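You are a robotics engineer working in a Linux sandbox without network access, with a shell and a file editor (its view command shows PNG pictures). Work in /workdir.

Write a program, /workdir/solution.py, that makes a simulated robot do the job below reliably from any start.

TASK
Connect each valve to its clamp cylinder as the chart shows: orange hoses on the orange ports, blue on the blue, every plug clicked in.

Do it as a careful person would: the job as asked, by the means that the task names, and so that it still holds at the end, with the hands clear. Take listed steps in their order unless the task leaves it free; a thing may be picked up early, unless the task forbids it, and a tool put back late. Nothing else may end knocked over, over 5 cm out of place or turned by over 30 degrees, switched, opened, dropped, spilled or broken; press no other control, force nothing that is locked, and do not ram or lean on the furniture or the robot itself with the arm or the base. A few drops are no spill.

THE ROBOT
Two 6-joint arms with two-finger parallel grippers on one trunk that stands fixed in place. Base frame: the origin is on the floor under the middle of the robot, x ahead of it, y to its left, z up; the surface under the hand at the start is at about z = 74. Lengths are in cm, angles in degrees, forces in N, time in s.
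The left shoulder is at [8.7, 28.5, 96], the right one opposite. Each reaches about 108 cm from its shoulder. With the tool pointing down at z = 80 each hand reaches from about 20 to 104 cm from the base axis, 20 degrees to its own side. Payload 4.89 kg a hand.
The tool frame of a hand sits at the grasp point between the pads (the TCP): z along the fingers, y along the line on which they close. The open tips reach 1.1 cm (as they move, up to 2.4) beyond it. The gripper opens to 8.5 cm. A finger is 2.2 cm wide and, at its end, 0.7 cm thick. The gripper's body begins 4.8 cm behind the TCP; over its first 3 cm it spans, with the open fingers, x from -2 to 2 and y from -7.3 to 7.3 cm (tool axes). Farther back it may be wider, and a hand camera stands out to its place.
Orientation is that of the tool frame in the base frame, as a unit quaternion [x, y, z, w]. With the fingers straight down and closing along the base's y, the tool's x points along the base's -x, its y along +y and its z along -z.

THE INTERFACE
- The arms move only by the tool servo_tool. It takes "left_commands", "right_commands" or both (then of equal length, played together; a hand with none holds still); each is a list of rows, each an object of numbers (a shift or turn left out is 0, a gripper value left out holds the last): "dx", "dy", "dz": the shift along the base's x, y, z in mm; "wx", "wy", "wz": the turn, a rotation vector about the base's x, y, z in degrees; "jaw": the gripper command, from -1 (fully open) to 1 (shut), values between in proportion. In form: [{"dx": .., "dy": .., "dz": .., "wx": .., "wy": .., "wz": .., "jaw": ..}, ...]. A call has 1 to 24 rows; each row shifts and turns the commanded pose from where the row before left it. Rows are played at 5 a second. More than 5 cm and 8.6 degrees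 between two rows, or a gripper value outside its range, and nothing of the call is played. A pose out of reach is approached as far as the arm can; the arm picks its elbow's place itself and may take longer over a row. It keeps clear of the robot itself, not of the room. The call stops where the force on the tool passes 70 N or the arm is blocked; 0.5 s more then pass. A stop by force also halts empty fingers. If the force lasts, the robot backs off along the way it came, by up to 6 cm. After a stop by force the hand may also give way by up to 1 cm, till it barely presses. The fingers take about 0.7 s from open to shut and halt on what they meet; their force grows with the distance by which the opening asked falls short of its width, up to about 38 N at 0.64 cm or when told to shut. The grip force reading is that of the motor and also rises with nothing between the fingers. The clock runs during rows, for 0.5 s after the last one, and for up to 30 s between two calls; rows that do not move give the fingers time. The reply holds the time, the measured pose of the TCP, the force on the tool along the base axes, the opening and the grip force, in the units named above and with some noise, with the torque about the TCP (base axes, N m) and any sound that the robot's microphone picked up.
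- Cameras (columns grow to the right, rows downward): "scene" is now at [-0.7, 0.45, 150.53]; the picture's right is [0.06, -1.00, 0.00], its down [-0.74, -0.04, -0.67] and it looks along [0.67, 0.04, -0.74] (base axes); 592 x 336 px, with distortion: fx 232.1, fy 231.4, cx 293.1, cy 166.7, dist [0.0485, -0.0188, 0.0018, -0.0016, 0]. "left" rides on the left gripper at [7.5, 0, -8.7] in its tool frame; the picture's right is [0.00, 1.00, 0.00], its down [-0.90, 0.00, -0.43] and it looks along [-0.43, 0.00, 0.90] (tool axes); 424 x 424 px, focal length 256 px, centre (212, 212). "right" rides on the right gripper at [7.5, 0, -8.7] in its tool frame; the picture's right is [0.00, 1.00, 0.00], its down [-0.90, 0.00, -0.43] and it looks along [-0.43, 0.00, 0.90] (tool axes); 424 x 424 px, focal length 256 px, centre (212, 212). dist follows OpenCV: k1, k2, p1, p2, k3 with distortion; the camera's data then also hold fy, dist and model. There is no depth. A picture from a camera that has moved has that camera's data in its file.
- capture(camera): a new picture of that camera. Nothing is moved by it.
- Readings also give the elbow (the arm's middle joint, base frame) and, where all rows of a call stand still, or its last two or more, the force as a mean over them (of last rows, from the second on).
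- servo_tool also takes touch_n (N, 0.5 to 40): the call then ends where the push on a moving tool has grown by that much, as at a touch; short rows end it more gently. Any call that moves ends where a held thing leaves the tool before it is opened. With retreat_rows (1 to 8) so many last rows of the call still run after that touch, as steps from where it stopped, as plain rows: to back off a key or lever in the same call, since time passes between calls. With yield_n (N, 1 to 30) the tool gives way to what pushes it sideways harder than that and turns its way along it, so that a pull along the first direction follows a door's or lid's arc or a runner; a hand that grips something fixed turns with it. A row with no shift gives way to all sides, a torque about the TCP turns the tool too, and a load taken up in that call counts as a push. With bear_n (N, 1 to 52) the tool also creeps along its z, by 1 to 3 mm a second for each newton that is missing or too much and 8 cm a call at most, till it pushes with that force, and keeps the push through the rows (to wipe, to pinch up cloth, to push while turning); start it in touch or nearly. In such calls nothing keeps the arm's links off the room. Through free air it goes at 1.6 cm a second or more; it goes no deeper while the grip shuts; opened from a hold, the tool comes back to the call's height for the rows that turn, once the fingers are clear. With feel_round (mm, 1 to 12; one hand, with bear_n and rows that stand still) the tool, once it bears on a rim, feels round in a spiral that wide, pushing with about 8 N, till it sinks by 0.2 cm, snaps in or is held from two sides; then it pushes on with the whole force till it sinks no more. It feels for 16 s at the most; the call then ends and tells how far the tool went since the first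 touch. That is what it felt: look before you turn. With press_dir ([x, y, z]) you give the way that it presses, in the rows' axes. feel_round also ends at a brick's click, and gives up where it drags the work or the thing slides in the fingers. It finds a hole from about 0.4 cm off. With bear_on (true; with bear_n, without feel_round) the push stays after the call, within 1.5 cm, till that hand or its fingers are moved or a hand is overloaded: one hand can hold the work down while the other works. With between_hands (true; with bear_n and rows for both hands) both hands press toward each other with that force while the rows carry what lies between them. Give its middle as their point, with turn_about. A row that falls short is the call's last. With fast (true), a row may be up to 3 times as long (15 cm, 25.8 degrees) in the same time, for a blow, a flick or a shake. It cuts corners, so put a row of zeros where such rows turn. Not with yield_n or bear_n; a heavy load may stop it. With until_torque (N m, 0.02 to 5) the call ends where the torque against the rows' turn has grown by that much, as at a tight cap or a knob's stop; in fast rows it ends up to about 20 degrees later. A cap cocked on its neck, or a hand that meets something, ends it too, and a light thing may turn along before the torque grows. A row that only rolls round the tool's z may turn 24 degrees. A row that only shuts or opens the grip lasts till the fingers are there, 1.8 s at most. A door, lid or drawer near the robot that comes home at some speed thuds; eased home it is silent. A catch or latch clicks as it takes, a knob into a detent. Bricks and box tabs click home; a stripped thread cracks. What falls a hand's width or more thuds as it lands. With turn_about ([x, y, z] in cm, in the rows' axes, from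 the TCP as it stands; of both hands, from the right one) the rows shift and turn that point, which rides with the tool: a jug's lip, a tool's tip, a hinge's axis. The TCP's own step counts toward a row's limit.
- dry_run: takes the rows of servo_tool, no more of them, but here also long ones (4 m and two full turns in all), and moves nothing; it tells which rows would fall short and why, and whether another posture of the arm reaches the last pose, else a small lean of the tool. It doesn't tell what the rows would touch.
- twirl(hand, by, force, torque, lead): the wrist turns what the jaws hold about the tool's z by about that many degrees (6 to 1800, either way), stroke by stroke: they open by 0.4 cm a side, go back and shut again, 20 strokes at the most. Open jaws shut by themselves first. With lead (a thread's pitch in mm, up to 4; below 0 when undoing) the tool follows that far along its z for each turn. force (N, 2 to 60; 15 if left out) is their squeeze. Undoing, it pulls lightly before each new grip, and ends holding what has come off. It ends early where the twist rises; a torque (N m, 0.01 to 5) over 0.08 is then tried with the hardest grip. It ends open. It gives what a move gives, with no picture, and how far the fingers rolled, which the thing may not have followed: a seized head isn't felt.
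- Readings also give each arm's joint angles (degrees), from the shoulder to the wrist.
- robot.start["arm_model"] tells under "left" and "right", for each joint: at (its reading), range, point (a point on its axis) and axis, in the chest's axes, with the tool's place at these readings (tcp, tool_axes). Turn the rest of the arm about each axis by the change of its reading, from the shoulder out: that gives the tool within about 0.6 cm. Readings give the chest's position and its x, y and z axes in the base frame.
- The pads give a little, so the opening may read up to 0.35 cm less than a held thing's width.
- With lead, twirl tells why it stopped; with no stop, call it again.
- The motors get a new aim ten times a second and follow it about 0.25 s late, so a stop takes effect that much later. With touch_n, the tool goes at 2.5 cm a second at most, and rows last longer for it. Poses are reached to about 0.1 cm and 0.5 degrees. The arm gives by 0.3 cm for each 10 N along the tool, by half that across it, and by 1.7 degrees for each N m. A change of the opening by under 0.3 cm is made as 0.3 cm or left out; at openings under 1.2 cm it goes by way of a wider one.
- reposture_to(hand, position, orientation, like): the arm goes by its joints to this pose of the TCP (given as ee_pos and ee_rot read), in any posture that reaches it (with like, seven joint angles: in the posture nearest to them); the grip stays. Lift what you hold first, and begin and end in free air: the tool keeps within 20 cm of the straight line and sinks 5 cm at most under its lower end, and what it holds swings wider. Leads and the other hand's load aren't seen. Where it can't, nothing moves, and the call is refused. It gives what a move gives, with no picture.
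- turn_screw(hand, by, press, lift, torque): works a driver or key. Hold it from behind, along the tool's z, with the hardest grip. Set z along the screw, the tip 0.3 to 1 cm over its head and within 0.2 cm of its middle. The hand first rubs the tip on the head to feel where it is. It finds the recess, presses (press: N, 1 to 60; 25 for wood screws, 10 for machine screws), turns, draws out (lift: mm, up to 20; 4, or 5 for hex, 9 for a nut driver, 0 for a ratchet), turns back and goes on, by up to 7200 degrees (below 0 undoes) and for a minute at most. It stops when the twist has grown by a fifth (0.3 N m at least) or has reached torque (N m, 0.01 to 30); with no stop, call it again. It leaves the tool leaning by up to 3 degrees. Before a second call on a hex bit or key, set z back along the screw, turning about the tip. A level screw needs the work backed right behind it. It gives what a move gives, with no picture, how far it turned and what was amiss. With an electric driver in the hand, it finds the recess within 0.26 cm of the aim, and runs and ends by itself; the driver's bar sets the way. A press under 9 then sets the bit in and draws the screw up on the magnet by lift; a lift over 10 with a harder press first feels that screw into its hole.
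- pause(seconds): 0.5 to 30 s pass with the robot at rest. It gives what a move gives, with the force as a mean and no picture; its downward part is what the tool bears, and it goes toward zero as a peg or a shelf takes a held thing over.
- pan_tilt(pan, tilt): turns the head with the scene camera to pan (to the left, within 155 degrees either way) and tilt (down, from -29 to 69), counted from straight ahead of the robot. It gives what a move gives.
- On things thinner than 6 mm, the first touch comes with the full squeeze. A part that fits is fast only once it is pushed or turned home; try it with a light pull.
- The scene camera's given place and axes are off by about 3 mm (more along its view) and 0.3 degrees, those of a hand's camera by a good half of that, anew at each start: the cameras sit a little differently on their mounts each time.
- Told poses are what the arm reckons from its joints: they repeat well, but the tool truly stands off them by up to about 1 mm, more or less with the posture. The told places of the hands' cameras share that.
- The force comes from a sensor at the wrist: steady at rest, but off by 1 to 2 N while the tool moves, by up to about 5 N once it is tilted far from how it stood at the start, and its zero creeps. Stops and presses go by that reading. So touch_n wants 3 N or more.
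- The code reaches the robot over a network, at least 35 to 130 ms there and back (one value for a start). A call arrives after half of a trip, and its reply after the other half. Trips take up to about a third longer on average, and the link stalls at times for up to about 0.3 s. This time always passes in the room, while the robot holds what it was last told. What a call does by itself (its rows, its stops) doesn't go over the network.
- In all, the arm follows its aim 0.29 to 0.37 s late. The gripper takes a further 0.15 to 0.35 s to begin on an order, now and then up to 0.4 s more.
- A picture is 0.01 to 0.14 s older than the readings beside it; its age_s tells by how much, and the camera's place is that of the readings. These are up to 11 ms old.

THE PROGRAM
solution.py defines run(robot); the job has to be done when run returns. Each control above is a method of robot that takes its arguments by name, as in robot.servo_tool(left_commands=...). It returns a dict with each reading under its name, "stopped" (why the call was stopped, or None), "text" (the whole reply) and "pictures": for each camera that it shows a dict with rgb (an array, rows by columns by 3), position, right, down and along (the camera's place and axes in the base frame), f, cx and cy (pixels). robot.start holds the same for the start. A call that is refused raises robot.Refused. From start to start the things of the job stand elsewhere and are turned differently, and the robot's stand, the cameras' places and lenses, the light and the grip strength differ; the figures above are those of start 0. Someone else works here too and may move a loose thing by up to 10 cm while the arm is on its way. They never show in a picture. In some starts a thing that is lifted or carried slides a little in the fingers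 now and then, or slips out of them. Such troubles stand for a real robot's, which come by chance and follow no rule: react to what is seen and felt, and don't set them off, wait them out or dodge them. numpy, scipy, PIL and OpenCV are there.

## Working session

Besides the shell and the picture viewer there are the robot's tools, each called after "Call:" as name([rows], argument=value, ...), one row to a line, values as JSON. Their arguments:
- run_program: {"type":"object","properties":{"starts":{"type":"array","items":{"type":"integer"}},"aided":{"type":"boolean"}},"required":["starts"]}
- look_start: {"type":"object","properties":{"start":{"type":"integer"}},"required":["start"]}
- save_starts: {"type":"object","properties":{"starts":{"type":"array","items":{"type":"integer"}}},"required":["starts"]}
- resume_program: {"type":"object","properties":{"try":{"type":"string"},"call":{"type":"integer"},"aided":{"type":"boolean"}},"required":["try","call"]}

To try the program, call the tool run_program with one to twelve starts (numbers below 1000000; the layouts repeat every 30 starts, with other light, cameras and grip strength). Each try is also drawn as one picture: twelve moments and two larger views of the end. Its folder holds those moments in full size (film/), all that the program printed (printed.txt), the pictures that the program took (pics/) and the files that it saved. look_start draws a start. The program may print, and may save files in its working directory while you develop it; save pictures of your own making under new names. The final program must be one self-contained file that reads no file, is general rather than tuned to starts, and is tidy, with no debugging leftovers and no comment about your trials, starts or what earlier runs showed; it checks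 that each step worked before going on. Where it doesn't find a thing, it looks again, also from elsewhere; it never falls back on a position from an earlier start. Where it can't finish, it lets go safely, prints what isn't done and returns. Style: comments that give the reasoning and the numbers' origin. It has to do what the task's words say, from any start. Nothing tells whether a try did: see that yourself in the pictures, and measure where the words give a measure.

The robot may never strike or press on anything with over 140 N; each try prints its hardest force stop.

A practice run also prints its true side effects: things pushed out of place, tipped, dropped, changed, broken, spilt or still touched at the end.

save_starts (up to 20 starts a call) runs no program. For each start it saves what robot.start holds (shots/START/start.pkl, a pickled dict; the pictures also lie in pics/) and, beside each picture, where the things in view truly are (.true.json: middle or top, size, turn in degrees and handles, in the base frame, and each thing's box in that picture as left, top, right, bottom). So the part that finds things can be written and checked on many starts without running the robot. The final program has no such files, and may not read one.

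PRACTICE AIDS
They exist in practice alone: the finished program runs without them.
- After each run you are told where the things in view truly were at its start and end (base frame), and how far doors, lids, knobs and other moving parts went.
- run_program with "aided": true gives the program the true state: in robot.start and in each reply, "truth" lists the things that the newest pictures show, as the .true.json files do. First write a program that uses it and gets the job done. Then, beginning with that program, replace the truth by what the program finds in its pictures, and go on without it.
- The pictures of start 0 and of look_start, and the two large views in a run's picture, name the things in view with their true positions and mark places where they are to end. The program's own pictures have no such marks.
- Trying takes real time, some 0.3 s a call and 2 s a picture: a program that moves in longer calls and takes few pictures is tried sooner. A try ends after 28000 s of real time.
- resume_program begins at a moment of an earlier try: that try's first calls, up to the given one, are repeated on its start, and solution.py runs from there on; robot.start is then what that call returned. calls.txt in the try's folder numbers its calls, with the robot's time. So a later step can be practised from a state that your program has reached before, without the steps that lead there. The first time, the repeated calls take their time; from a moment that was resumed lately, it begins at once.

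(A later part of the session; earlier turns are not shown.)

Call:
run_program(starts=[103,109,111,113,114,116,117,118,119,124,125,128])

```text
start 103: the program ran to its end; ended at 924 s after 495 calls; force stops 0; side effects: none; picture: runs/050_start103/film.png
truly, at the start (base frame, cm): orange air hose middle [55.2, -35.5, 74.4]; orange hose plug middle [59.2, -24.9, 74.8], turned -32.0 degrees; orange hose plug middle [63.0, -27.4, 74.8], turned -32.0 degrees; blue air hose middle [51.7, 28.5, 74.4]; blue hose plug middle [49.4, 17.5, 74.8], turned -180.0 degrees; blue hose plug middle [54.0, 17.5, 74.8], turned -180.0 degrees; orange air hose middle [60.5, 31.5, 74.4]; orange hose plug middle [64.7, 21.1, 74.8], turned -146.0 degrees; orange hose plug middle [68.5, 23.6, 74.8], turned -146.0 degrees; blue air hose middle [68.4, -31.5, 74.4]; blue hose plug middle [66.8, -20.3, 74.8], turned -4.0 degrees; blue hose plug middle [71.4, -20.6, 74.8], turned -4.0 degrees; orange air hose middle [75.8, -30.7, 74.4]; orange hose plug middle [76.9, -19.5, 74.8], turned -18.0 degrees; orange hose plug middle [81.3, -20.9, 74.8], turned -18.0 degrees; blue air hose middle [75.5, 32.8, 74.4]
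truly, at the end (base frame, cm): orange air hose middle [80.5, -2.2, 90.4]; orange hose plug middle [84.9, -9.3, 80.1], turned 180.0 degrees; orange hose plug middle [75.8, 4.0, 80.1], turned 175.0 degrees; blue air hose middle [78.0, 1.4, 89.8]; blue hose plug middle [84.9, 9.2, 80.2], turned 46.0 degrees; blue hose plug middle [69.2, -4.0, 80.1], turned 56.0 degrees; orange air hose middle [79.9, -5.4, 90.1]; orange hose plug middle [84.9, -1.9, 80.1], turned 3.0 degrees; orange hose plug middle [75.8, -12.0, 80.1], turned 76.0 degrees; blue air hose middle [77.3, -4.1, 89.5]; blue hose plug middle [84.9, -12.9, 80.1], turned 150.0 degrees; blue hose plug middle [69.2, 4.0, 80.1], turned 165.0 degrees; orange air hose middle [80.4, 8.8, 91.0]; orange hose plug middle [84.9, 5.5, 80.1], turned 165.0 degrees; orange hose plug middle [75.8, 12.0, 80.1], turned 135.0 degrees; blue air hose middle [76.7, -9.1, 90.4]
The chart shows V1 to C3, V2 to C1, V3 to C4, V4 to C2
All eight hoses are on, every plug clicked in.

start 109: the program ran to its end; ended at 1212 s after 704 calls; force stops 0; side effects: none; picture: runs/050_start109/film.png
truly, at the start (base frame, cm): orange air hose middle [60.1, -27.1, 74.4]; orange hose plug middle [52.0, -19.2, 74.8], turned 34.0 degrees; orange hose plug middle [55.8, -16.7, 74.8], turned 34.0 degrees; blue air hose middle [59.8, 34.1, 74.4]; blue hose plug middle [54.3, 24.3, 74.8], turned 163.0 degrees; blue hose plug middle [58.7, 22.9, 74.8], turned 163.0 degrees; orange air hose middle [67.1, 43.1, 74.4]; orange hose plug middle [68.0, 31.9, 74.8], turned -164.0 degrees; orange hose plug middle [72.4, 33.2, 74.8], turned -164.0 degrees; blue air hose middle [69.3, -27.4, 74.4]; blue hose plug middle [66.6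, -16.5, 74.8], turned 2.0 degrees; blue hose plug middle [71.2, -16.3, 74.8], turned 2.0 degrees; orange air hose middle [82.3, -33.2, 74.5]; orange hose plug middle [76.1, -23.6, 74.8], turned 20.0 degrees; orange hose plug middle [81.6, -22.0, 74.8], turned 17.0 degrees; blue air hose middle [80.3, 44.1, 74.4]
truly, at the end (base frame, cm): orange air hose middle [79.8, 13.8, 90.9]; orange hose plug middle [84.9, 10.5, 80.1], turned 135.0 degrees; orange hose plug middle [75.8, 17.0, 80.1], turned 133.0 degrees; blue air hose middle [77.0, -5.7, 90.1]; blue hose plug middle [84.9, -0.5, 80.1], turned -2.0 degrees; blue hose plug middle [69.2, -7.0, 80.1], turned 55.0 degrees; orange air hose middle [81.6, 8.7, 90.0]; orange hose plug middle [84.9, 17.9, 80.1], turned 37.0 degrees; orange hose plug middle [75.8, 1.0, 80.1], turned 81.0 degrees; blue air hose middle [77.2, 12.1, 90.3]; blue hose plug middle [84.9, 6.9, 80.1], turned 135.0 degrees; blue hose plug middle [69.2, 17.0, 80.1], turned 175.0 degrees; orange air hose middle [80.8, 2.7, 90.5]; orange hose plug middle [84.9, -4.3, 80.1], turned 77.0 degrees; orange hose plug middle [75.8, 9.0, 80.1], turned 167.0 degrees; blue air hose middle [78.4, 6.4, 89.7]
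The chart shows V1 to C3, V2 to C1, V3 to C4, V4 to C2
Trouble: the plug did not click in
All eight hoses are on, every plug clicked in.

start 111: the program ran to its end; ended at 1215 s after 655 calls; force stops 0; side effects: none; picture: runs/050_start111/film.png
truly, at the start (base frame, cm): orange air hose middle [45.7, -25.4, 74.4]; orange hose plug middle [47.9, -14.4, 74.8], turned -23.0 degrees; orange hose plug middle [52.2, -16.2, 74.8], turned -23.0 degrees; blue air hose middle [56.1, 28.3, 74.4]; blue hose plug middle [47.5, 21.1, 74.8], turned 142.0 degrees; blue hose plug middle [51.1, 18.2, 74.8], turned 142.0 degrees; orange air hose middle [64.8, 34.7, 74.4]; orange hose plug middle [61.8, 24.0, 74.8], turned 175.0 degrees; orange hose plug middle [64.9, 23.5, 74.8], turned 171.0 degrees; blue air hose middle [63.4, -34.7, 74.4]; blue hose plug middle [62.2, -23.5, 74.8], turned -6.0 degrees; blue hose plug middle [66.8, -24.0, 74.8], turned -6.0 degrees; orange air hose middle [71.9, -35.2, 74.4]; orange hose plug middle [71.2, -24.0, 74.8], turned -8.0 degrees; orange hose plug middle [75.7, -24.6, 74.8], turned -8.0 degrees; blue air hose middle [77.3, 38.7, 74.8]
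truly, at the end (base frame, cm): orange air hose middle [75.5, 9.2, 90.9]; orange hose plug middle [79.9, 5.5, 80.1], turned 165.0 degrees; orange hose plug middle [70.8, 12.0, 80.1], turned 134.0 degrees; blue air hose middle [73.1, 1.3, 89.7]; blue hose plug middle [79.9, 9.3, 80.1], turned 46.0 degrees; blue hose plug middle [64.2, -4.0, 80.1], turned 19.0 degrees; orange air hose middle [75.4, -2.5, 90.5]; orange hose plug middle [70.8, 4.0, 80.1], turned 176.0 degrees; orange hose plug middle [79.9, -9.3, 80.1], turned 104.0 degrees; blue air hose middle [73.0, 8.5, 89.9]; blue hose plug middle [79.9, 1.9, 80.1], turned 166.0 degrees; blue hose plug middle [64.2, 12.0, 80.1], turned 171.0 degrees; orange air hose middle [74.4, -5.5, 89.7]; orange hose plug middle [79.9, -1.9, 80.1], turned -164.0 degrees; orange hose plug middle [70.8, -12.0, 80.1], turned -116.0 degrees; blue air hose middle [72.4, -4.5, 89.5]
The chart shows V1 to C3, V2 to C1, V3 to C4, V4 to C2
Trouble: the plug is not where it should be
Trouble: the plug did not click in
Trouble: the plug did not click in
Trouble: the plug is not where it should be
All eight hoses are on, every plug clicked in.

start 113: the program ran to its end; ended at 3394 s after 1907 calls; force stops 0; side effects: none; picture: runs/050_start113/film.png
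truly, at the start (base frame, cm): orange air hose middle [54.9, -38.1, 74.4]; orange hose plug middle [54.4, -26.9, 74.8], turned -9.0 degrees; orange hose plug middle [59.0, -27.6, 74.8], turned -9.0 degrees; blue air hose middle [48.1, 25.9, 74.4]; blue hose plug middle [48.2, 14.7, 74.8], turned -167.0 degrees; blue hose plug middle [52.7, 15.7, 74.8], turned -167.0 degrees; orange air hose middle [67.0, 27.7, 74.4]; orange hose plug middle [68.2, 16.6, 74.8], turned -162.0 degrees; orange hose plug middle [72.6, 18.0, 74.8], turned -162.0 degrees; blue air hose middle [67.9, -38.5, 74.4]; blue hose plug middle [68.7, -27.3, 74.8], turned -16.0 degrees; blue hose plug middle [73.1, -28.6, 74.8], turned -16.0 degrees; orange air hose middle [79.6, -37.6, 74.4]; orange hose plug middle [77.8, -26.5, 74.8], turned -3.0 degrees; orange hose plug middle [82.4, -26.7, 74.8], turned -3.0 degrees; blue air hose middle [78.5, 32.5, 74.4]
truly, at the end (base frame, cm): orange air hose middle [54.9, -38.1, 74.4]; orange hose plug middle [54.4, -26.9, 74.8], turned -9.0 degrees; orange hose plug middle [59.0, -27.6, 74.8], turned -9.0 degrees; blue air hose middle [78.6, -11.0, 88.3]; blue hose plug middle [78.9, -8.9, 77.2], turned -161.0 degrees; blue hose plug middle [84.9, -10.5, 80.3], turned -167.0 degrees; orange air hose middle [50.6, -6.0, 87.0]; orange hose plug middle [52.4, 0.2, 76.5], turned 74.0 degrees; blue air hose middle [67.9, -38.5, 74.4]; blue hose plug middle [68.7, -27.3, 74.8], turned -16.0 degrees; blue hose plug middle [73.1, -28.6, 74.8], turned -16.0 degrees; orange air hose middle [79.6, -37.6, 74.4]; orange hose plug middle [77.8, -26.5, 74.8], turned -3.0 degrees; orange hose plug middle [82.4, -26.7, 74.8], turned -3.0 degrees; blue air hose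 middle [78.5, 32.5, 74.4]; blue hose plug middle [77.3, 21.3, 74.8], turned -174.0 degrees
The chart shows V1 to C3, V2 to C1, V3 to C4, V4 to C2
Trouble: the plug did not click in
Trouble: the plug did not click in
Trouble: the plug did not click in
Trouble: the plug did not click in
Trouble: the plug did not click in
Trouble: the plug did not click in
Trouble: the plug did not click in
Trouble: the plug did not click in
Trouble: the plug did not click in
Trouble: the plug did not click in
Trouble: the plug did not click in
Trouble: the plug did not click in
Trouble: the plug did not click in
Trouble: the plug did not click in
Trouble: the plug did not click in
Trouble: the plug did not click in
Trouble: the plug did not click in
Trouble: the plug did not click in
Trouble: the plug did not click in
Trouble: the plug did not click in
Trouble: the plug did not click in
Trouble: the plug did not click in
Trouble: the plug did not click in
Trouble: the plug did not click in
Trouble: the plug did not click in
Trouble: the plug did not click in
Trouble: the plug did not click in
Trouble: the plug did not click in
Trouble: the plug did not click in
Trouble: the plug did not click in
Trouble: the plug did not click in
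Trouble: the plug did not click in
Trouble: the plug did not click in
Not connected: orange V1 to C3, blue V1 to C3, orange V3 to C4, orange V4 to C2, blue V4 to C2

start 114: the program ran to its end; ended at 840 s after 446 calls; force stops 0; side effects: none; picture: runs/050_start114/film.png
truly, at the start (base frame, cm): orange air hose middle [38.8, -18.2, 74.4]; orange hose plug middle [42.2, -7.5, 74.8], turned -29.0 degrees; orange hose plug middle [46.2, -9.7, 74.8], turned -29.0 degrees; blue air hose middle [39.1, 25.0, 74.4]; blue hose plug middle [41.4, 14.0, 74.8], turned -156.0 degrees; blue hose plug middle [45.6, 15.8, 74.8], turned -156.0 degrees; orange air hose middle [65.2, 38.5, 74.4]; orange hose plug middle [63.1, 27.5, 74.8], turned -179.0 degrees; orange hose plug middle [67.7, 27.5, 74.8], turned -179.0 degrees; blue air hose middle [54.5, -28.0, 74.4]; blue hose plug middle [53.2, -16.8, 74.8], turned -6.0 degrees; blue hose plug middle [57.8, -17.3, 74.8], turned -5.0 degrees; orange air hose middle [74.4, -33.5, 74.4]; orange hose plug middle [70.6, -22.9, 74.8], turned 8.0 degrees; orange hose plug middle [75.2, -22.3, 74.8], turned 8.0 degrees; blue air hose middle [75.8, 39.4, 74.4]
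truly, at the end (base frame, cm): orange air hose middle [74.8, 0.1, 90.1]; orange hose plug middle [70.8, -7.0, 80.1], turned 75.0 degrees; orange hose plug middle [79.9, 3.1, 80.1], turned 6.0 degrees; blue air hose middle [72.1, 0.9, 89.5]; blue hose plug middle [64.2, 9.0, 80.1], turned 176.0 degrees; blue hose plug middle [79.9, -7.8, 80.2], turned 150.0 degrees; orange air hose middle [76.7, 8.5, 90.0]; orange hose plug middle [79.9, 17.8, 80.1], turned 30.0 degrees; orange hose plug middle [70.8, 1.0, 80.1], turned 78.0 degrees; blue air hose middle [71.2, -2.7, 90.3]; blue hose plug middle [79.9, -0.5, 80.1], turned -164.0 degrees; blue hose plug middle [64.2, -7.0, 80.1], turned -167.0 degrees; orange air hose middle [74.8, 13.5, 90.9]; orange hose plug middle [79.9, 10.5, 80.1], turned 135.0 degrees; orange hose plug middle [70.8, 17.0, 80.1], turned 130.0 degrees; blue air hose middle [73.4, 6.4, 89.7]
The chart shows V1 to C3, V2 to C1, V3 to C4, V4 to C2
All eight hoses are on, every plug clicked in.

start 116: the program ran to its end; ended at 911 s after 468 calls; force stops 0; side effects: none; picture: runs/050_start116/film.png
truly, at the start (base frame, cm): orange air hose middle [51.3, -31.9, 74.4]; orange hose plug middle [47.5, -21.3, 74.8], turned 8.0 degrees; orange hose plug middle [52.0, -20.7, 74.8], turned 8.0 degrees; blue air hose middle [43.6, 32.5, 74.4]; blue hose plug middle [44.7, 21.3, 74.8], turned -162.0 degrees; blue hose plug middle [49.1, 22.7, 74.8], turned -162.0 degrees; orange air hose middle [55.8, 32.8, 74.4]; orange hose plug middle [55.5, 21.5, 74.8], turned -170.0 degrees; orange hose plug middle [60.0, 22.4, 74.8], turned -170.0 degrees; blue air hose middle [60.4, -37.1, 74.4]; blue hose plug middle [58.5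, -26.1, 74.8], turned -2.0 degrees; blue hose plug middle [63.1, -26.2, 74.8], turned -2.0 degrees; orange air hose middle [66.7, -30.6, 74.4]; orange hose plug middle [65.0, -19.5, 74.8], turned -4.0 degrees; orange hose plug middle [69.6, -19.7, 74.8], turned -3.0 degrees; blue air hose middle [64.2, 33.0, 74.4]
truly, at the end (base frame, cm): orange air hose middle [69.8, -4.8, 90.4]; orange hose plug middle [74.9, -1.9, 80.1], turned -164.0 degrees; orange hose plug middle [65.8, -12.0, 80.1], turned -110.0 degrees; blue air hose middle [67.1, -4.7, 89.4]; blue hose plug middle [59.2, 4.0, 80.1], turned 172.0 degrees; blue hose plug middle [74.9, -12.9, 80.1], turned 81.0 degrees; orange air hose middle [72.2, 3.4, 89.7]; orange hose plug middle [74.9, 12.9, 80.1], turned 31.0 degrees; orange hose plug middle [65.8, -4.0, 80.1], turned 111.0 degrees; blue air hose middle [67.2, 3.5, 89.8]; blue hose plug middle [74.9, 9.3, 80.1], turned -163.0 degrees; blue hose plug middle [59.3, -4.0, 80.1], turned 150.0 degrees; orange air hose middle [70.3, 6.7, 90.4]; orange hose plug middle [74.9, 5.5, 80.1], turned 135.0 degrees; orange hose plug middle [65.8, 12.0, 80.1], turned 162.0 degrees; blue air hose middle [66.9, -10.0, 90.3]
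The chart shows V1 to C3, V2 to C1, V3 to C4, V4 to C2
Trouble: the plug did not click in
All eight hoses are on, every plug clicked in.

start 117: the program ran to its end; ended at 1121 s after 627 calls; force stops 0; side effects: none; picture: runs/050_start117/film.png
truly, at the start (base frame, cm): orange air hose middle [39.4, -13.3, 74.4]; orange hose plug middle [36.8, -2.4, 74.8], turned 2.0 degrees; orange hose plug middle [41.4, -2.3, 74.8], turned 2.0 degrees; blue air hose middle [43.4, 40.5, 74.4]; blue hose plug middle [41.4, 29.5, 74.8], turned -178.0 degrees; blue hose plug middle [46.0, 29.6, 74.8], turned -178.0 degrees; orange air hose middle [59.6, 41.9, 74.4]; orange hose plug middle [58.5, 30.7, 74.8], turned -174.0 degrees; orange hose plug middle [63.0, 31.2, 74.8], turned -174.0 degrees; blue air hose middle [64.7, -26.3, 74.4]; blue hose plug middle [57.4, -17.7, 74.8], turned 28.0 degrees; blue hose plug middle [61.5, -15.5, 74.8], turned 28.0 degrees; orange air hose middle [71.2, -21.2, 74.8]; orange hose plug middle [66.9, -10.6, 74.8], turned 12.0 degrees; orange hose plug middle [71.5, -10.1, 74.8], turned 12.0 degrees; blue air hose middle [67.6, 45.7, 74.7]
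truly, at the end (base frame, cm): orange air hose middle [69.3, 17.4, 90.6]; orange hose plug middle [74.9, 15.5, 80.1], turned 135.0 degrees; orange hose plug middle [65.8, 22.0, 80.1], turned 161.0 degrees; blue air hose middle [68.3, 11.9, 89.9]; blue hose plug middle [74.9, 19.3, 80.1], turned 15.0 degrees; blue hose plug middle [59.3, 6.1, 80.1], turned 48.0 degrees; orange air hose middle [70.6, 3.9, 89.1]; orange hose plug middle [65.9, -2.0, 80.2], turned 76.0 degrees; orange hose plug middle [74.9, 8.1, 80.1], turned 115.0 degrees; blue air hose middle [66.9, 16.8, 90.2]; blue hose plug middle [74.9, 11.9, 80.1], turned 134.0 degrees; blue hose plug middle [59.2, 22.0, 80.1], turned 147.0 degrees; orange air hose middle [70.0, 7.8, 90.5]; orange hose plug middle [74.9, 0.8, 80.2], turned 180.0 degrees; orange hose plug middle [65.8, 14.0, 80.1], turned -175.0 degrees; blue air hose middle [67.0, 5.2, 89.5]
The chart shows V1 to C3, V2 to C1, V3 to C4, V4 to C2
Trouble: the plug is not where it should be
Trouble: the plug is not where it should be
All eight hoses are on, every plug clicked in.

start 118: the program ran to its end; ended at 1020 s after 568 calls; force stops 0; side effects: none; picture: runs/050_start118/film.png
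truly, at the start (base frame, cm): orange air hose middle [40.9, -30.5, 74.4]; orange hose plug middle [42.3, -19.4, 74.8], turned -19.0 degrees; orange hose plug middle [46.7, -20.9, 74.8], turned -19.0 degrees; blue air hose middle [49.6, 32.2, 74.4]; blue hose plug middle [43.9, 22.7, 74.8], turned 162.0 degrees; blue hose plug middle [47.8, 21.1, 74.8], turned 160.0 degrees; orange air hose middle [67.9, 30.7, 75.2]; orange hose plug middle [61.1, 22.2, 74.9], turned -47.0 degrees; orange hose plug middle [63.2, 21.1, 74.9], turned -18.0 degrees; blue air hose middle [51.1, -31.8, 74.4]; blue hose plug middle [52.1, -20.6, 74.8], turned -17.0 degrees; blue hose plug middle [56.5, -22.0, 74.8], turned -17.0 degrees; orange air hose middle [59.8, -32.5, 74.4]; orange hose plug middle [61.1, -21.3, 74.8], turned -19.0 degrees; orange hose plug middle [65.5, -22.8, 74.8], turned -18.0 degrees; blue air hose middle [70.8, 30.9, 74.4]
truly, at the end (base frame, cm): orange air hose middle [70.2, -5.5, 90.4]; orange hose plug middle [65.8, -12.0, 80.1], turned 35.0 degrees; orange hose plug middle [74.9, -1.9, 80.1], turned 13.0 degrees; blue air hose middle [67.2, -4.7, 89.5]; blue hose plug middle [59.3, 4.0, 80.1], turned 91.0 degrees; blue hose plug middle [74.9, -12.9, 80.1], turned 64.0 degrees; orange air hose middle [68.3, -3.0, 90.2]; orange hose plug middle [74.9, -9.3, 80.1], turned -66.0 degrees; orange hose plug middle [65.8, 4.0, 80.2], turned -86.0 degrees; blue air hose middle [67.1, 3.5, 89.8]; blue hose plug middle [74.8, 9.3, 80.1], turned -166.0 degrees; blue hose plug middle [59.3, -4.0, 80.1], turned 149.0 degrees; orange air hose middle [70.1, 6.6, 90.4]; orange hose plug middle [74.9, 5.5, 80.1], turned 135.0 degrees; orange hose plug middle [65.8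, 12.0, 80.1], turned 162.0 degrees; blue air hose middle [66.9, -10.1, 90.2]
The chart shows V1 to C3, V2 to C1, V3 to C4, V4 to C2
All eight hoses are on, every plug clicked in.

start 119: the program ran to its end; ended at 993 s after 536 calls; force stops 0; side effects: none; picture: runs/050_start119/film.png
truly, at the start (base frame, cm): orange air hose middle [65.3, -29.5, 74.4]; orange hose plug middle [56.0, -22.9, 74.8], turned 42.0 degrees; orange hose plug middle [60.9, -18.9, 74.8], turned 35.0 degrees; blue air hose middle [54.3, 34.1, 74.4]; blue hose plug middle [49.3, 24.0, 74.8], turned 165.0 degrees; blue hose plug middle [53.7, 22.9, 74.8], turned 165.0 degrees; orange air hose middle [65.1, 41.3, 74.4]; orange hose plug middle [61.5, 30.6, 74.8], turned 173.0 degrees; orange hose plug middle [66.1, 30.1, 74.8], turned 173.0 degrees; blue air hose middle [68.0, -8.7, 78.6]; blue hose plug middle [70.0, -19.7, 75.0], turned 21.0 degrees; blue hose plug middle [77.7, -14.7, 75.2], turned 37.0 degrees; orange air hose middle [84.1, -30.2, 74.4]; orange hose plug middle [77.7, -21.0, 74.8], turned 23.0 degrees; orange hose plug middle [81.9, -19.2, 74.8], turned 23.0 degrees; blue air hose middle [84.1, 40.5, 74.4]
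truly, at the end (base frame, cm): orange air hose middle [79.6, -0.8, 90.6]; orange hose plug middle [84.9, 3.1, 80.1], turned -180.0 degrees; orange hose plug middle [75.8, -7.0, 80.1], turned -111.0 degrees; blue air hose middle [77.1, 9.8, 89.8]; blue hose plug middle [84.9, 6.9, 80.1], turned -3.0 degrees; blue hose plug middle [69.3, 17.0, 80.1], turned 45.0 degrees; orange air hose middle [81.0, 9.5, 90.1]; orange hose plug middle [84.9, 17.9, 80.1], turned 31.0 degrees; orange hose plug middle [75.8, 1.0, 80.1], turned 80.0 degrees; blue air hose middle [77.4, 7.3, 89.7]; blue hose plug middle [84.9, 14.3, 80.1], turned -129.0 degrees; blue hose plug middle [69.2, 1.0, 80.1], turned -125.0 degrees; orange air hose middle [80.0, 2.9, 90.5]; orange hose plug middle [84.9, -4.3, 80.1], turned -180.0 degrees; orange hose plug middle [75.9, 9.0, 80.1], turned 175.0 degrees; blue air hose middle [77.3, -6.2, 89.8]
The chart shows V1 to C3, V2 to C1, V3 to C4, V4 to C2
Trouble: the plug is not where it should be
All eight hoses are on, every plug clicked in.

start 124: the program ran to its end; ended at 1020 s after 567 calls; force stops 0; side effects: none; picture: runs/050_start124/film.png
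truly, at the start (base frame, cm): orange air hose middle [49.0, -33.9, 74.4]; orange hose plug middle [50.0, -22.7, 74.8], turned -17.0 degrees; orange hose plug middle [54.4, -24.0, 74.8], turned -17.0 degrees; blue air hose middle [52.4, 20.0, 74.4]; blue hose plug middle [46.2, 10.6, 74.8], turned 158.0 degrees; blue hose plug middle [50.5, 8.9, 74.8], turned 158.0 degrees; orange air hose middle [69.6, 26.3, 74.4]; orange hose plug middle [64.2, 16.5, 74.8], turned 163.0 degrees; orange hose plug middle [68.6, 15.1, 74.8], turned 163.0 degrees; blue air hose middle [67.3, -37.4, 74.4]; blue hose plug middle [64.6, -26.5, 74.8], turned 2.0 degrees; blue hose plug middle [69.2, -26.3, 74.8], turned 2.0 degrees; orange air hose middle [81.3, -36.0, 74.7]; orange hose plug middle [78.3, -25.1, 74.8], turned 5.0 degrees; orange hose plug middle [81.8, -25.1, 74.9], turned 10.0 degrees; blue air hose middle [78.0, 29.9, 74.4]
truly, at the end (base frame, cm): orange air hose middle [79.6, 2.9, 90.8]; orange hose plug middle [84.9, 0.5, 80.1], turned 135.0 degrees; orange hose plug middle [75.8, 7.0, 80.2], turned 132.0 degrees; blue air hose middle [77.0, -15.4, 90.2]; blue hose plug middle [84.9, -10.5, 80.1], turned -6.0 degrees; blue hose plug middle [69.2, -17.0, 80.1], turned 57.0 degrees; orange air hose middle [81.5, -1.3, 90.1]; orange hose plug middle [84.9, 7.8, 80.2], turned 52.0 degrees; orange hose plug middle [75.8, -9.0, 80.1], turned 80.0 degrees; blue air hose middle [77.1, 2.1, 90.2]; blue hose plug middle [84.9, -3.1, 80.1], turned 135.0 degrees; blue hose plug middle [69.2, 7.0, 80.1], turned 174.0 degrees; orange air hose middle [81.1, -7.0, 90.5]; orange hose plug middle [84.9, -14.3, 80.1], turned 70.0 degrees; orange hose plug middle [75.8, -1.0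, 80.1], turned 161.0 degrees; blue air hose middle [78.4, -3.5, 89.7]
The chart shows V1 to C3, V2 to C1, V3 to C4, V4 to C2
Trouble: the plug did not click in
Trouble: the plug is not where it should be
All eight hoses are on, every plug clicked in.

start 125: the program ran to its end; ended at 805 s after 438 calls; force stops 0; side effects: none; picture: runs/050_start125/film.png
truly, at the start (base frame, cm): orange air hose middle [50.3, -25.6, 74.4]; orange hose plug middle [49.8, -14.3, 74.8], turned -9.0 degrees; orange hose plug middle [54.3, -15.1, 74.8], turned -9.0 degrees; blue air hose middle [44.5, 26.1, 74.4]; blue hose plug middle [48.4, 15.6, 74.8], turned -148.0 degrees; blue hose plug middle [52.3, 18.1, 74.8], turned -148.0 degrees; orange air hose middle [64.8, 31.0, 74.4]; orange hose plug middle [68.3, 20.3, 74.8], turned -150.0 degrees; orange hose plug middle [72.3, 22.6, 74.8], turned -150.0 degrees; blue air hose middle [65.8, -33.8, 74.4]; blue hose plug middle [65.3, -22.5, 74.8], turned -10.0 degrees; blue hose plug middle [69.9, -23.3, 74.8], turned -9.0 degrees; orange air hose middle [74.8, -30.7, 74.4]; orange hose plug middle [77.5, -19.8, 74.8], turned -26.0 degrees; orange hose plug middle [81.6, -21.8, 74.8], turned -26.0 degrees; blue air hose middle [79.4, 37.3, 74.4]
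truly, at the end (base frame, cm): orange air hose middle [79.8, 8.7, 90.9]; orange hose plug middle [84.9, 5.5, 80.1], turned 135.0 degrees; orange hose plug middle [75.8, 12.0, 80.1], turned 135.0 degrees; blue air hose middle [77.1, 7.0, 90.2]; blue hose plug middle [69.2, 12.0, 80.1], turned 174.0 degrees; blue hose plug middle [84.9, 1.9, 80.1], turned 136.0 degrees; orange air hose middle [79.8, -5.3, 90.0]; orange hose plug middle [84.9, -1.9, 80.1], turned 1.0 degrees; orange hose plug middle [75.8, -12.0, 80.1], turned 76.0 degrees; blue air hose middle [77.2, -4.0, 89.5]; blue hose plug middle [84.9, -12.9, 80.1], turned 150.0 degrees; blue hose plug middle [69.2, 4.0, 80.1], turned 163.0 degrees; orange air hose middle [80.6, -2.0, 90.5]; orange hose plug middle [84.9, -9.2, 80.1], turned 180.0 degrees; orange hose plug middle [75.8, 4.0, 80.1], turned 176.0 degrees; blue air hose middle [78.4, 1.6, 89.8]
The chart shows V1 to C3, V2 to C1, V3 to C4, V4 to C2
All eight hoses are on, every plug clicked in.

start 128: the program ran to its end; ended at 1308 s after 734 calls; force stops 0; side effects: none; picture: runs/050_start128/film.png
truly, at the start (base frame, cm): orange air hose middle [51.0, -43.3, 74.4]; orange hose plug middle [45.5, -33.4, 74.8], turned 17.0 degrees; orange hose plug middle [49.9, -32.1, 74.8], turned 17.0 degrees; blue air hose middle [59.2, 27.1, 74.7]; blue hose plug middle [51.9, 18.6, 74.8], turned 151.0 degrees; blue hose plug middle [55.5, 16.6, 74.9], turned 148.0 degrees; orange air hose middle [62.4, 24.0, 76.2]; orange hose plug middle [62.9, 13.2, 74.8], turned -164.0 degrees; orange hose plug middle [66.8, 14.0, 75.0], turned 115.0 degrees; blue air hose middle [64.7, -43.7, 74.6]; blue hose plug middle [61.6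, -32.8, 74.8], turned 6.0 degrees; blue hose plug middle [64.3, -32.9, 74.9], turned 16.0 degrees; orange air hose middle [70.2, -42.1, 74.7]; orange hose plug middle [71.0, -31.3, 74.8], turned -17.0 degrees; orange hose plug middle [74.1, -31.5, 74.8], turned -10.0 degrees; blue air hose middle [72.6, 21.3, 74.4]
truly, at the end (base frame, cm): orange air hose middle [74.9, -1.3, 90.9]; orange hose plug middle [79.9, -4.5, 80.1], turned 135.0 degrees; orange hose plug middle [70.8, 2.0, 80.1], turned 135.0 degrees; blue air hose middle [72.3, -14.0, 89.3]; blue hose plug middle [79.9, -22.9, 80.1], turned -117.0 degrees; blue hose plug middle [64.2, -6.0, 80.1], turned -104.0 degrees; orange air hose middle [72.2, -14.8, 87.7]; orange hose plug middle [70.8, -22.0, 80.1], turned 51.0 degrees; orange hose plug middle [79.9, -11.9, 80.1], turned 14.0 degrees; blue air hose middle [71.0, -16.9, 90.1]; blue hose plug middle [79.9, -15.5, 80.1], turned -164.0 degrees; blue hose plug middle [64.2, -22.0, 80.1], turned -155.0 degrees; orange air hose middle [74.5, -12.8, 90.3]; orange hose plug middle [79.9, -19.3, 80.1], turned 0.0 degrees; orange hose plug middle [70.8, -6.0, 80.1], turned 138.0 degrees; blue air hose middle [73.6, -8.0, 89.7]
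The chart shows V1 to C3, V2 to C1, V3 to C4, V4 to C2
Trouble: the plug is not where it should be
Trouble: the plug is not where it should be
Trouble: the plug is not where it should be
Trouble: the plug is not where it should be
All eight hoses are on, every plug clicked in.
```

View /workdir/runs/050_start113/film.png

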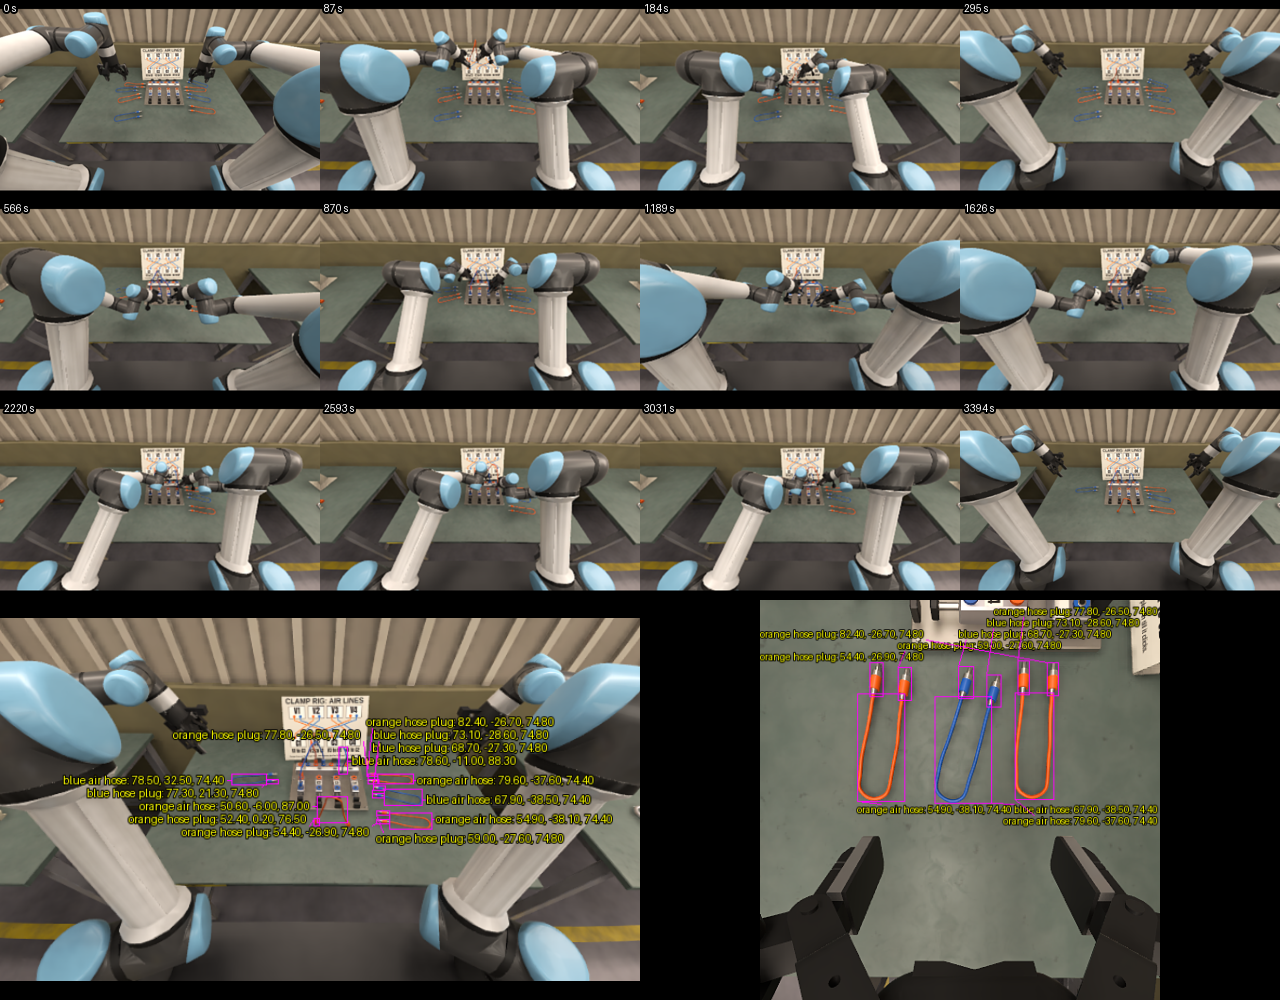

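```bash
cd /workdir && sed -n 900,1290p solution.py
```

```text
        # A hose is named by its valve's port.
        self.ports = [(k, 8 + 2 * links[k // 2] + k % 2) for k in range(8)]
        arches = np.array([arch(*map(room.port, ports)) for ports in self.ports])
        self.ends, self.strain, self.overlap, spheres, entries = {}, {}, {}, {}, {}
        for key in product(hands, range(16)):
            hand, port = key
            self.ends[key] = [End(port, lean, run) for lean, run in product(LEANS[hand.name], RUNS)]
            self.strain[key], self.overlap[key], spheres[key] = map(np.array, zip(*(
                self.rate(room, hand, end, arches) for end in self.ends[key])))
            entries[key] = np.array([room.way_in(end)[0] for end in self.ends[key]])
        self.crowding = {}
        for ports in self.ports + [ports[::-1] for ports in self.ports]:
            first, second = zip(hands, ports)
            gaps = np.array([gap_between(a[::2], spheres[second][:, ::2]) for a in spheres[first]])
            span = np.linalg.norm(entries[first][:, None] - entries[second], axis=-1)
            self.crowding[ports] = np.where((gaps < MARGIN) | (span > SPAN), np.inf, np.maximum(5 - gaps, 0) ** 2 / 4)
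        self.to_come = {frozenset(range(8)): 0.0}
        for count in range(7, -1, -1):
            for done in map(frozenset, combinations(range(8), count)):
                self.to_come[done] = self.choices(done)[0][0]

    def rate(self, room, hand, end, arches):
        """The cost of a way onto a port in itself, and for each hose that may be there by then."""
        poses = [upright(HANGING_GRIP, tip, room.yaw + end.lean) for tip in room.way_in(end)]
        poses.append(poses[-1].backed(24))
        slack, centres = hand.sweep(*poses, samples=5)
        if slack < 0 or room.clearance(centres, False) < MARGIN:
            return np.inf, np.zeros(8), centres
        # A gripper that leans under its own hose hooks it on the way out.
        far_end = sum(next(ports for ports in self.ports if end.port in ports)) - end.port
        under = max(75 - angle_between(PORTS[far_end] - PORTS[end.port], toward(end.lean)), 0)
        strain = ((max(25 - slack, 0) / 12) ** 2 + (under / 12) ** 2
                  + ((wrap(end.lean - 180) * hand.side + 45) / 90) ** 2 + end.run / 20)
        places = np.concatenate([np.linspace(a.p, b.p, 5) for a, b in zip(poses, poses[1:])])
        spheres = np.concatenate([places[:, None] + FINGERS[:, :3] @ poses[0].R.T, centres], 1)
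        gaps = np.linalg.norm(arches[:, :, None, None] - spheres, axis=-1) - np.r_[FINGERS[:, 3], RADII]
        # An arch's top may stand 2.5 cm off its plane and gives way easily; near its plugs it does neither.
        # The farther from the seat it is met, the farther it is pushed.
        height = (arches[..., 2] - arches[:, :1, 2])[..., None] / 12
        met = np.clip((0.7 + 1.8 * height - gaps.min(-1)) / (1.2 + 2.8 * height), 0, 1) ** 2
        far = np.linalg.norm(places - poses[-2].p, axis=1)
        return strain, (met * (1 + far / 8) * (1 + 4 * np.exp(-3 * height))).max(2).sum(1) / 2, centres

    def costs(self, hand, port, done, failed=()):
        """Of each way onto a port. Ways like the (hand, End) that have `failed` cost more."""
        costs = self.strain[hand, port] + self.overlap[hand, port][:, list(done)].sum(1)
        for its_hand, its in failed:
            if (its_hand, its.port) == (hand, port):
                costs += [3 * max(1 - abs(end.lean - its.lean) / 40, 0) * (1 + (end.run == its.run))
                          for end in self.ends[hand, port]]
        return costs

    def choices(self, done, failed=()):
        """(cost, hose, {hand: End}) for each hose still to do and both ways round, the best first."""
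        choices = []
        for hose in set(range(8)) - done:
            for ports in (self.ports[hose], self.ports[hose][::-1]):
                keys = list(zip(self.hands, ports))
                first, second = (self.costs(*key, done, failed) for key in keys)
                cost = first[:, None] + second + self.crowding[ports]
                picks = np.unravel_index(cost.argmin(), cost.shape)
                choices.append((cost.min() + self.to_come[done | {hose}], hose,
                                {key[0]: self.ends[key][k] for key, k in zip(keys, picks)}))
        return sorted(choices, key=lambda choice: choice[0])


# ---------------------------------------------------------------- the job
CARRY = TABLE + 18               # a plug's tip at this height lets the other hang clear of the rig
AIRING = TABLE + 33              # and at this height even if the hose hangs straight down
FRONT = -33                      # along the rig's x: room for both hands between the robot and the rig
CLICK = ("snap", "click")        # what the microphone may call a plug's latching
SNAG = 10                        # N: more than a slack hose can pull, and far less than a latch holds
PATIENCE = 18                    # troubles in a row, with no hose put on, before the job is given up

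# Where to try for a port's hole: (toward the gripper, across). The hole takes a tip from 0.2 cm off.
# The pads fix a plug across their plane but not within it, so the search runs mostly that way.
PROBES = ((0, 0), (-0.25, 0), (0.25, 0), (0, 0.22), (0, -0.22), (-0.5, 0), (0.5, 0))

# A way to hand the free plug over: the holder's lean, the free plug's bearing from the held one,
# the taker's lean, and a cost for awkward postures and for the twist that this will leave in the hose.
Layout = namedtuple("Layout", "holder_lean bearing taker_lean cost")
Pick = namedtuple("Pick", "cost item hand grasp way_out")


def lean_of(pose):
    return azimuth_of(-pose.R[:, 2])


class Job(Driver):
    def __init__(self, robot):
        super().__init__(robot)
        self.room = None
        self.order = None
        self.loose = []              # the plugs last seen on the bench
        self.colour = None           # of the hose in hand
        self.ends = {}               # where each hand is to put its end of that
        self.at_ports = False        # whether the hands are on their way there, or there
        self.inspected = False       # whether the rig has been looked over since it was last touched
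        self.flat_grip_holds = True  # whether the shallow grip from the bench is still trusted for plugging in
        # What has been tried for the present hose; each try makes a like one less likely.
        self.tried_grasps, self.tried_layouts, self.failed_ends = [], [], []

    def holders(self):
        return [hand for hand in self.hands if hand.grip is not None]

    def done(self):
        """The hoses that are on."""
        return frozenset(hose for hose, ports in enumerate(self.order.ports) if self.room.seated.issuperset(ports))

    def destinations(self):
        return [choice for choice in self.order.choices(self.done(), self.failed_ends) if choice[0] < np.inf]

    # ------------------------------------------------------------ places for the hands
    def over(self, hand, x, y, height):
        """The hand with its camera looking straight down on that place of the rig's frame."""
        return camera_pose(self.room.at(x, y, TABLE + height), -90 * hand.side, -CAMERA_TILT)

    def home(self, hand):
        """Where a hand waits: over the hoses of its own side, all of them in its view."""
        return self.over(hand, -17, 41 * hand.side, 39)

    def front(self, hand, grip, z=CARRY):
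        """Off the rig's near corner, from where a held plug is brought to the hand-over."""
        return upright(grip, self.room.at(FRONT, 26 * hand.side, z), 90 * hand.side)

    def go_home(self, hands):
        low = {hand: self.pose(hand).at_height(ARCH_TOP) for hand in hands if self.pose(hand).p[2] < ARCH_TOP - 3}
        if low:
            self.move_toward(low)
        self.move({hand: self.home(hand) for hand in hands}, jaw=OPEN)

    def let_go(self, hands, gap):
        """Opens the fingers and draws back along them, through the space that the gripper has taken up."""
        for hand in hands:
            hand.grip = None
        self.open_to(hands, gap)
        goals = {hand: self.room.clear_behind(self.pose(hand)) for hand in hands}
        try:
            self.move(goals, step=1.5, touch_n=SNAG)
        except Blocked:
            for hand, goal in goals.items():
                if not self.glide(hand, goal) and not self.duck_out(hand):
                    self.move_toward({hand: goal}, step=1.0)

    def glide(self, hand, *poses):
        """Goes gently through those poses, as far as the arm reaches. Tells whether nothing held it back."""
        for pose in poses:
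            self.move_toward({hand: pose}, step=1.5, touch_n=SNAG, until_torque=1.0)
            if self.now["stopped"]:
                return False
        return True

    def duck_out(self, hand):
        """An arch that leans over a gripper may catch on the box on its back, which stands out by 2.5 cm.
        The hand gives the hose slack, rolls that box aside, and dips it under the arch."""
        slack = self.pose(hand).backed(-2)
        for roll in (35 * hand.side, -35 * hand.side):
            ducked = Pose(slack.p, slack.R @ Rotation.from_euler("YZ", (-10, roll), degrees=True).as_matrix())
            aside = ducked.shifted(3 * toward(lean_of(slack)))
            route = slack, ducked, aside, self.room.clear_behind(aside)
            if hand.sweep(*route[:3])[0] > 0 and self.glide(hand, *route):
                return True
        return False

    # ------------------------------------------------------------ rig and chart
    def find_rig(self):
        rig = spot_rig(View(self.robot.start["pictures"]["scene"]))
        for pan, tilt in ((0, 45), (20, 50), (-20, 50), (0, 60)):
            if rig is None:
                self.move({hand: camera_pose((55, 55 * hand.side, 115), -90 * hand.side, -CAMERA_TILT)
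                           for hand in self.hands})
                self.note(self.robot.pan_tilt(pan=pan, tilt=tilt))
                rig = spot_rig(self.picture("scene"))
        if rig is None:
            raise Trouble("the rig was not found")
        self.room = Room(rig)
        self.go_home(self.hands)
        found = [self.measure_rig(hand) for hand in (self.right, self.left)]
        self.room = Room(rig_pose(*np.mean([rig.p for rig in found], 0),
                                  np.mean([azimuth_of(rig.R[:, 0]) for rig in found])))

    def measure_rig(self, hand):
        """The rig's pose as a hand's camera sees it, and that camera's true place. An error along
        its view shows, from straight above, as one of the ports' height."""
        for x, y, height in ((-12, 7, 31), (-16, 12, 34), (-8, 12, 28)):
            self.move({hand: self.over(hand, x, y * hand.side, height)})
            view = self.picture(hand.name)
            skew = finger_skew(view)
            view.position -= skew * view.axes[0]
            rough = spot_rig(view)
            if rough is not None:
                rig, seen = fit_rig(view, rough, 0.5, 1.0, (5, 3, 2))
                if np.sum(seen > 0.6) >= 8:
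                    hand.lens_shift = np.array([-skew, 0, rig.p[2] - TABLE - PORT_HEIGHT])
                    if hand is self.right:
                        self.go_home([hand])
                    return rig.at_height(TABLE + PORT_HEIGHT)
        raise Trouble("the rig's ports could not be made out")

    def find_links(self):
        for spot in ((-20, 0, 24), (-26, 7, 26), (-26, -7, 26), (-16, 0, 22)):
            # The camera looks level, so that the chart lies in the half of the picture that has no fingers.
            self.move({self.left: camera_pose(self.room.rig.place(spot), self.room.yaw + 180, 62)})
            chart = read_chart(self.look(self.left), self.room.rig)
            if chart is not None:
                links, middle = chart
                print("The chart shows", ", ".join(f"V{v + 1} to C{c + 1}" for v, c in enumerate(links)))
                self.room.chart = (middle - CHART_HALF, middle + CHART_HALF)
                self.order = Order(self.room, self.hands, links)
                return self.go_home([self.left])
        raise Trouble("the chart could not be read")

    # ------------------------------------------------------------ taking a plug
    def can_reach(self, hand, *poses):
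        other = self.other(hand)
        return (self.room.can_go({hand: poses}, margin=0)
                and gap_between(hand.sweep(*poses)[1], other.sweep(self.pose(other))[1]) > 0
                and self.would_reach(hand, *poses))

    def measure(self, hand, plug, within, ready, opening):
        """A plug's pose from two pictures with no turn between them. The first is taken from aside
        and from so far back that the fingers hide nothing, the second from the pose ready(plug).
        Where the plug doesn't stand out from what is behind it, a step aside helps."""
        away = np.sign(dot(ready(plug).R[:, 1], ready(plug).p - self.pose(self.other(hand)).p))
        views = []
        for steps in (((-3, 7, -7), (-3, -7, -7), (-3, 4, -7), (-3, -4, -7)),
                      ((0, 0, 0), (0, -2.5, -1), (-2.5, 0, -1), (0, 2.5, -1))):
            poses = [Pose(ready(plug).place(np.multiply(step, (1, away, 1))), ready(plug).R) for step in steps]
            for pose in islice((pose for pose in poses if self.can_reach(hand, pose)), 2 + 2 * len(views)):
                self.move({hand: pose}, jaw=opening)
                view = self.look(hand)
                found = plug_near(view, self.colour, plug, 2.5 if views else within)
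                if found and views:
                    found = fit_plug(views + [view], self.colour, found, 0.7, 15, (8, 4, 2, 2))
                if found:
                    break
            else:
                raise NotSeen("the plug is not where it should be")
            views, plug = views + [view], found
        return plug

    def take(self, hand, guess, within, aim, side, way_in, opening):
        """Measures a plug and grips it as near as can be to `aim`, with the gripper toward `side`.
        The hand comes in along `way_in` (tool frame)."""
        def ready(plug):
            pose = pose_for(aim, plug, side)
            return Pose(pose.place(way_in), pose.R)

        plug = self.measure(hand, guess, within, ready, opening)
        pose = pose_for(aim, plug, side)
        # The pads' lowest corner keeps 0.1 over the bench, whose height is known better than the plug's.
        corners = pose.place([(x * PAD_HALF, y * opening / 2, PAD_END) for x, y in product((1, -1), repeat=2)])
        pose = pose.shifted(max(0, TABLE + 0.1 - corners[:, 2].min()) * UP)
        if not self.can_reach(hand, ready(plug), pose):
            raise NotSeen("the plug is out of reach where it is")
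        self.move({hand: Pose(pose.place(0.6 * np.array(way_in)), pose.R)})
        self.close_in(hand, pose, opening)
        grip = plug.seen_from(self.pose(hand))
        self.shut(hand)
        # The pads bring the plug into their middle plane and leave it as it was within that plane.
        hand.grip, hand.hang = Plug(grip.centre * (1, 0, 1), unit(grip.axis * (1, 0, 1))), USUAL_HANG

    def close_in(self, hand, pose, opening):
        """The last stretch. A finger that lands on a neighbouring plug sweeps that aside and tries again."""
        for sweep in (5.0, 6.5):
            try:
                return self.move({hand: pose}, step=0.4, touch_n=5)
            except Blocked:
                self.move({hand: self.pose(hand).shifted(0.2 * UP)})
                self.open_to([hand], sweep)
                self.open_to([hand], opening)
        return self.move({hand: pose}, step=0.4, touch_n=10)

    def shut(self, hand):
        self.open_to([hand], 0)
        if not self.holds(hand):
            raise Trouble("the fingers shut on no plug")

    # ------------------------------------------------------------ from the bench
    def ways_out(self, hand, grasp, plug):
        """Routes that lift a lying plug, turn it tip down well away from the rig, and bring it to the front."""
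        x, y, _ = self.room.rig.local(plug.tip)
        pose = pose_for(grasp.grip, plug, grasp.side)
        flank = self.room.at(np.clip(x, -20, -12), hand.side * max(hand.side * y, 32), CARRY)
        # A steep grip may have to turn the plug right round, so it first lifts the whole hose.
        lifted = pose.shifted(10 * UP - 3 * plug.axis if grasp.sure else 22 * UP - max(plug.tip[0] - 80, 0) * toward(0))
        return [[lifted, upright(grasp.grip, flank, lean), self.front(hand, grasp.grip)]
                for lean in (180, 90 * hand.side)]

    def tried(self, place, style):
        """What a grasp costs for being like those that have been tried."""
        return sum(np.exp(-np.linalg.norm(place - its_place) / 3) * (5 + 4 * (style == its_style))
                   for its_place, its_style in self.tried_grasps)

    def choose(self):
        """The best Pick among the loose plugs, costed from the best that the order allows; or None."""
        destinations, later = self.destinations(), {}
        for (cost, hose, ends), hand, side in product(destinations, self.hands, (1, -1)):
            cost += min(layout.cost for layout in self.layouts(hand, 90 * side, ends)) - destinations[0][0]
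            later[hose % 2, hand, side] = min(later.get((hose % 2, hand, side), np.inf), cost)
        options = []
        for item in self.loose:
            # A hose that lies across another is best taken first, and one under another last.
            # One that lies on the rig has to go before others are put on over it.
            lie = -2 * item.crosses if item.whole else 1 + 4 * item.crosses
            behind = self.room.rig.local(item.plug.behind(12))
            lie -= 30 * (box_distance(behind, RIG_LOW, RIG_HIGH) == 0)
            for grasp, hand in product(grasps(item), self.hands):
                if (item.colour, hand, item.side) in later:
                    cost = later[item.colour, hand, item.side] + lie + grasp.cost
                    options.append(Pick(cost + self.tried(item.plug.centre, grasp.style), item, hand, grasp, None))
        for option in sorted(options, key=lambda option: option.cost):
            hand, grasp, plug = option.hand, option.grasp, option.item.plug
            pose, other = pose_for(grasp.grip, plug, grasp.side), self.other(hand)
            for way_out in self.ways_out(hand, grasp, plug):
                route = [self.home(hand), pose.shifted(4 * UP).backed(7), pose] + way_out
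                if self.room.can_go({hand: route, other: [self.home(other)]}) and self.would_reach(hand, *route[1:]):
                    return option._replace(way_out=way_out)
        return None

    def search(self):
        """Chooses from what the waiting hands see; if that is nothing good, also from what they see
        elsewhere. Gives the choice, if any, and the views."""
        views = [self.look(hand) for hand in self.hands]
        self.loose = [item for view in views for item in survey_bench(view, self.room.rig)]
        choice = self.choose()
        for (x, y), hand in product(((-38, 18), (0, 41), (-36, 45), (-17, 56), (-17, 28)), self.hands):
            pose = self.over(hand, x, y * hand.side, 39)
            if (choice is None or choice.cost > 9) and self.room.can_go({hand: [self.home(hand), pose]}):
                self.move({hand: pose})
                views.append(self.look(hand))
                self.loose += [new for new in survey_bench(views[-1], self.room.rig)
                               if all(np.linalg.norm(new.plug.centre - old.plug.centre) > 1 for old in self.loose)]
                self.go_home([hand])
                choice = self.choose()
        return choice, views

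    def pinches(self, views, near, within):
        """Routes on which a hand can take a hose by its tube and lay it out on the freest place at its side.
        The fingers come straight down if they can; leaning along the tube, they reach farther."""
        tubes = [tube for view in views for tube in spot_tubes(view) if np.linalg.norm(tube[0] - near) < within]
        tubes.sort(key=lambda tube: np.linalg.norm(tube[0] - near) + self.tried(tube[0], "tube"))
        for slant, (point, direction), way in product((90, 60), tubes, (-1, 1)):
            hand = self.left if self.room.rig.local(point)[1] > 0 else self.right
            # The pads end 0.12 over the bench. What hangs from them is taken round the rig's corner.
            pose = pose_for(grip_for(slant, HOSE_RADIUS - 0.12, -0.25), Plug(point, way * direction), UP)
            corner = self.room.at(FRONT, 26 * hand.side, AIRING)
            place = self.room.at(self.free_places(hand)[0], 42 * hand.side, TABLE + 3)
            # The hose's other leg hangs lower and lands first, so a sweep across the tube lays the two apart.
            sweep = 8 * pose.R[:, 1] * np.sign(dot(pose.R[:, 1], near - point))
            route = [pose.shifted(10 * UP), pose, pose.shifted(14 * UP)] + [
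                Pose(p, pose.R) for p in (corner, place - sweep + 16 * UP, place + sweep)]
            if self.can_reach(hand, *route):
                yield hand, point, route

    def draw_out(self, views, near, within):
        """Where no plug can be got at, a hose is laid out afresh. It is pinched as close to `near` as
        can be. Tells whether that was done."""
        for hand, point, (ready, pose, *onward) in self.pinches(views, near, within):
            self.tried_grasps.append((point, "tube"))
            # A piece that stands off the bench is misplaced by a view from aside, but not by one along it.
            self.move({hand: ready}, jaw=OPEN)
            offsets = [seen - point for seen, _ in spot_tubes(self.look(hand))]
            if not offsets or np.linalg.norm(offsets, axis=1).min() > 3:
                raise NotSeen("the hose is not where it should be")
            pose = pose.shifted(min(offsets, key=np.linalg.norm))
            self.move({hand: pose.shifted(3 * UP)}, jaw=2.0)
            self.close_in(hand, pose, 2.0)
            self.open_to([hand], 0)
            if abs(self.reading(hand, "finger_gap") - 2 * HOSE_RADIUS) > 0.4:
                raise Trouble("the fingers shut on no hose")
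            for pose in onward:
                self.move({hand: pose}, step=3.0)
            self.let_go([hand], 4.0)
            self.go_home([hand])
            return True
        return False

    def pick(self):
        choice, views = self.search()
        if choice is None:
            if self.draw_out(views, self.room.at(FRONT, 0, TABLE), 70):
                return
            raise Trouble("no loose hose is in reach")
        _, item, hand, grasp, way_out = choice
        # From this cost on, a finger has no play beside the plug. Two plugs that have hooked on each other
        # only fall apart when the hose is lifted by the upper of its crossed legs, so the legs take turns.
        turn = (-1) ** sum(style == "tube" for _, style in self.tried_grasps)
        leg = item.plug.behind(8) + 4 * turn * np.cross(item.plug.axis, UP)
        if grasp.cost > 7 and self.draw_out(views, leg, 10):
            return
```

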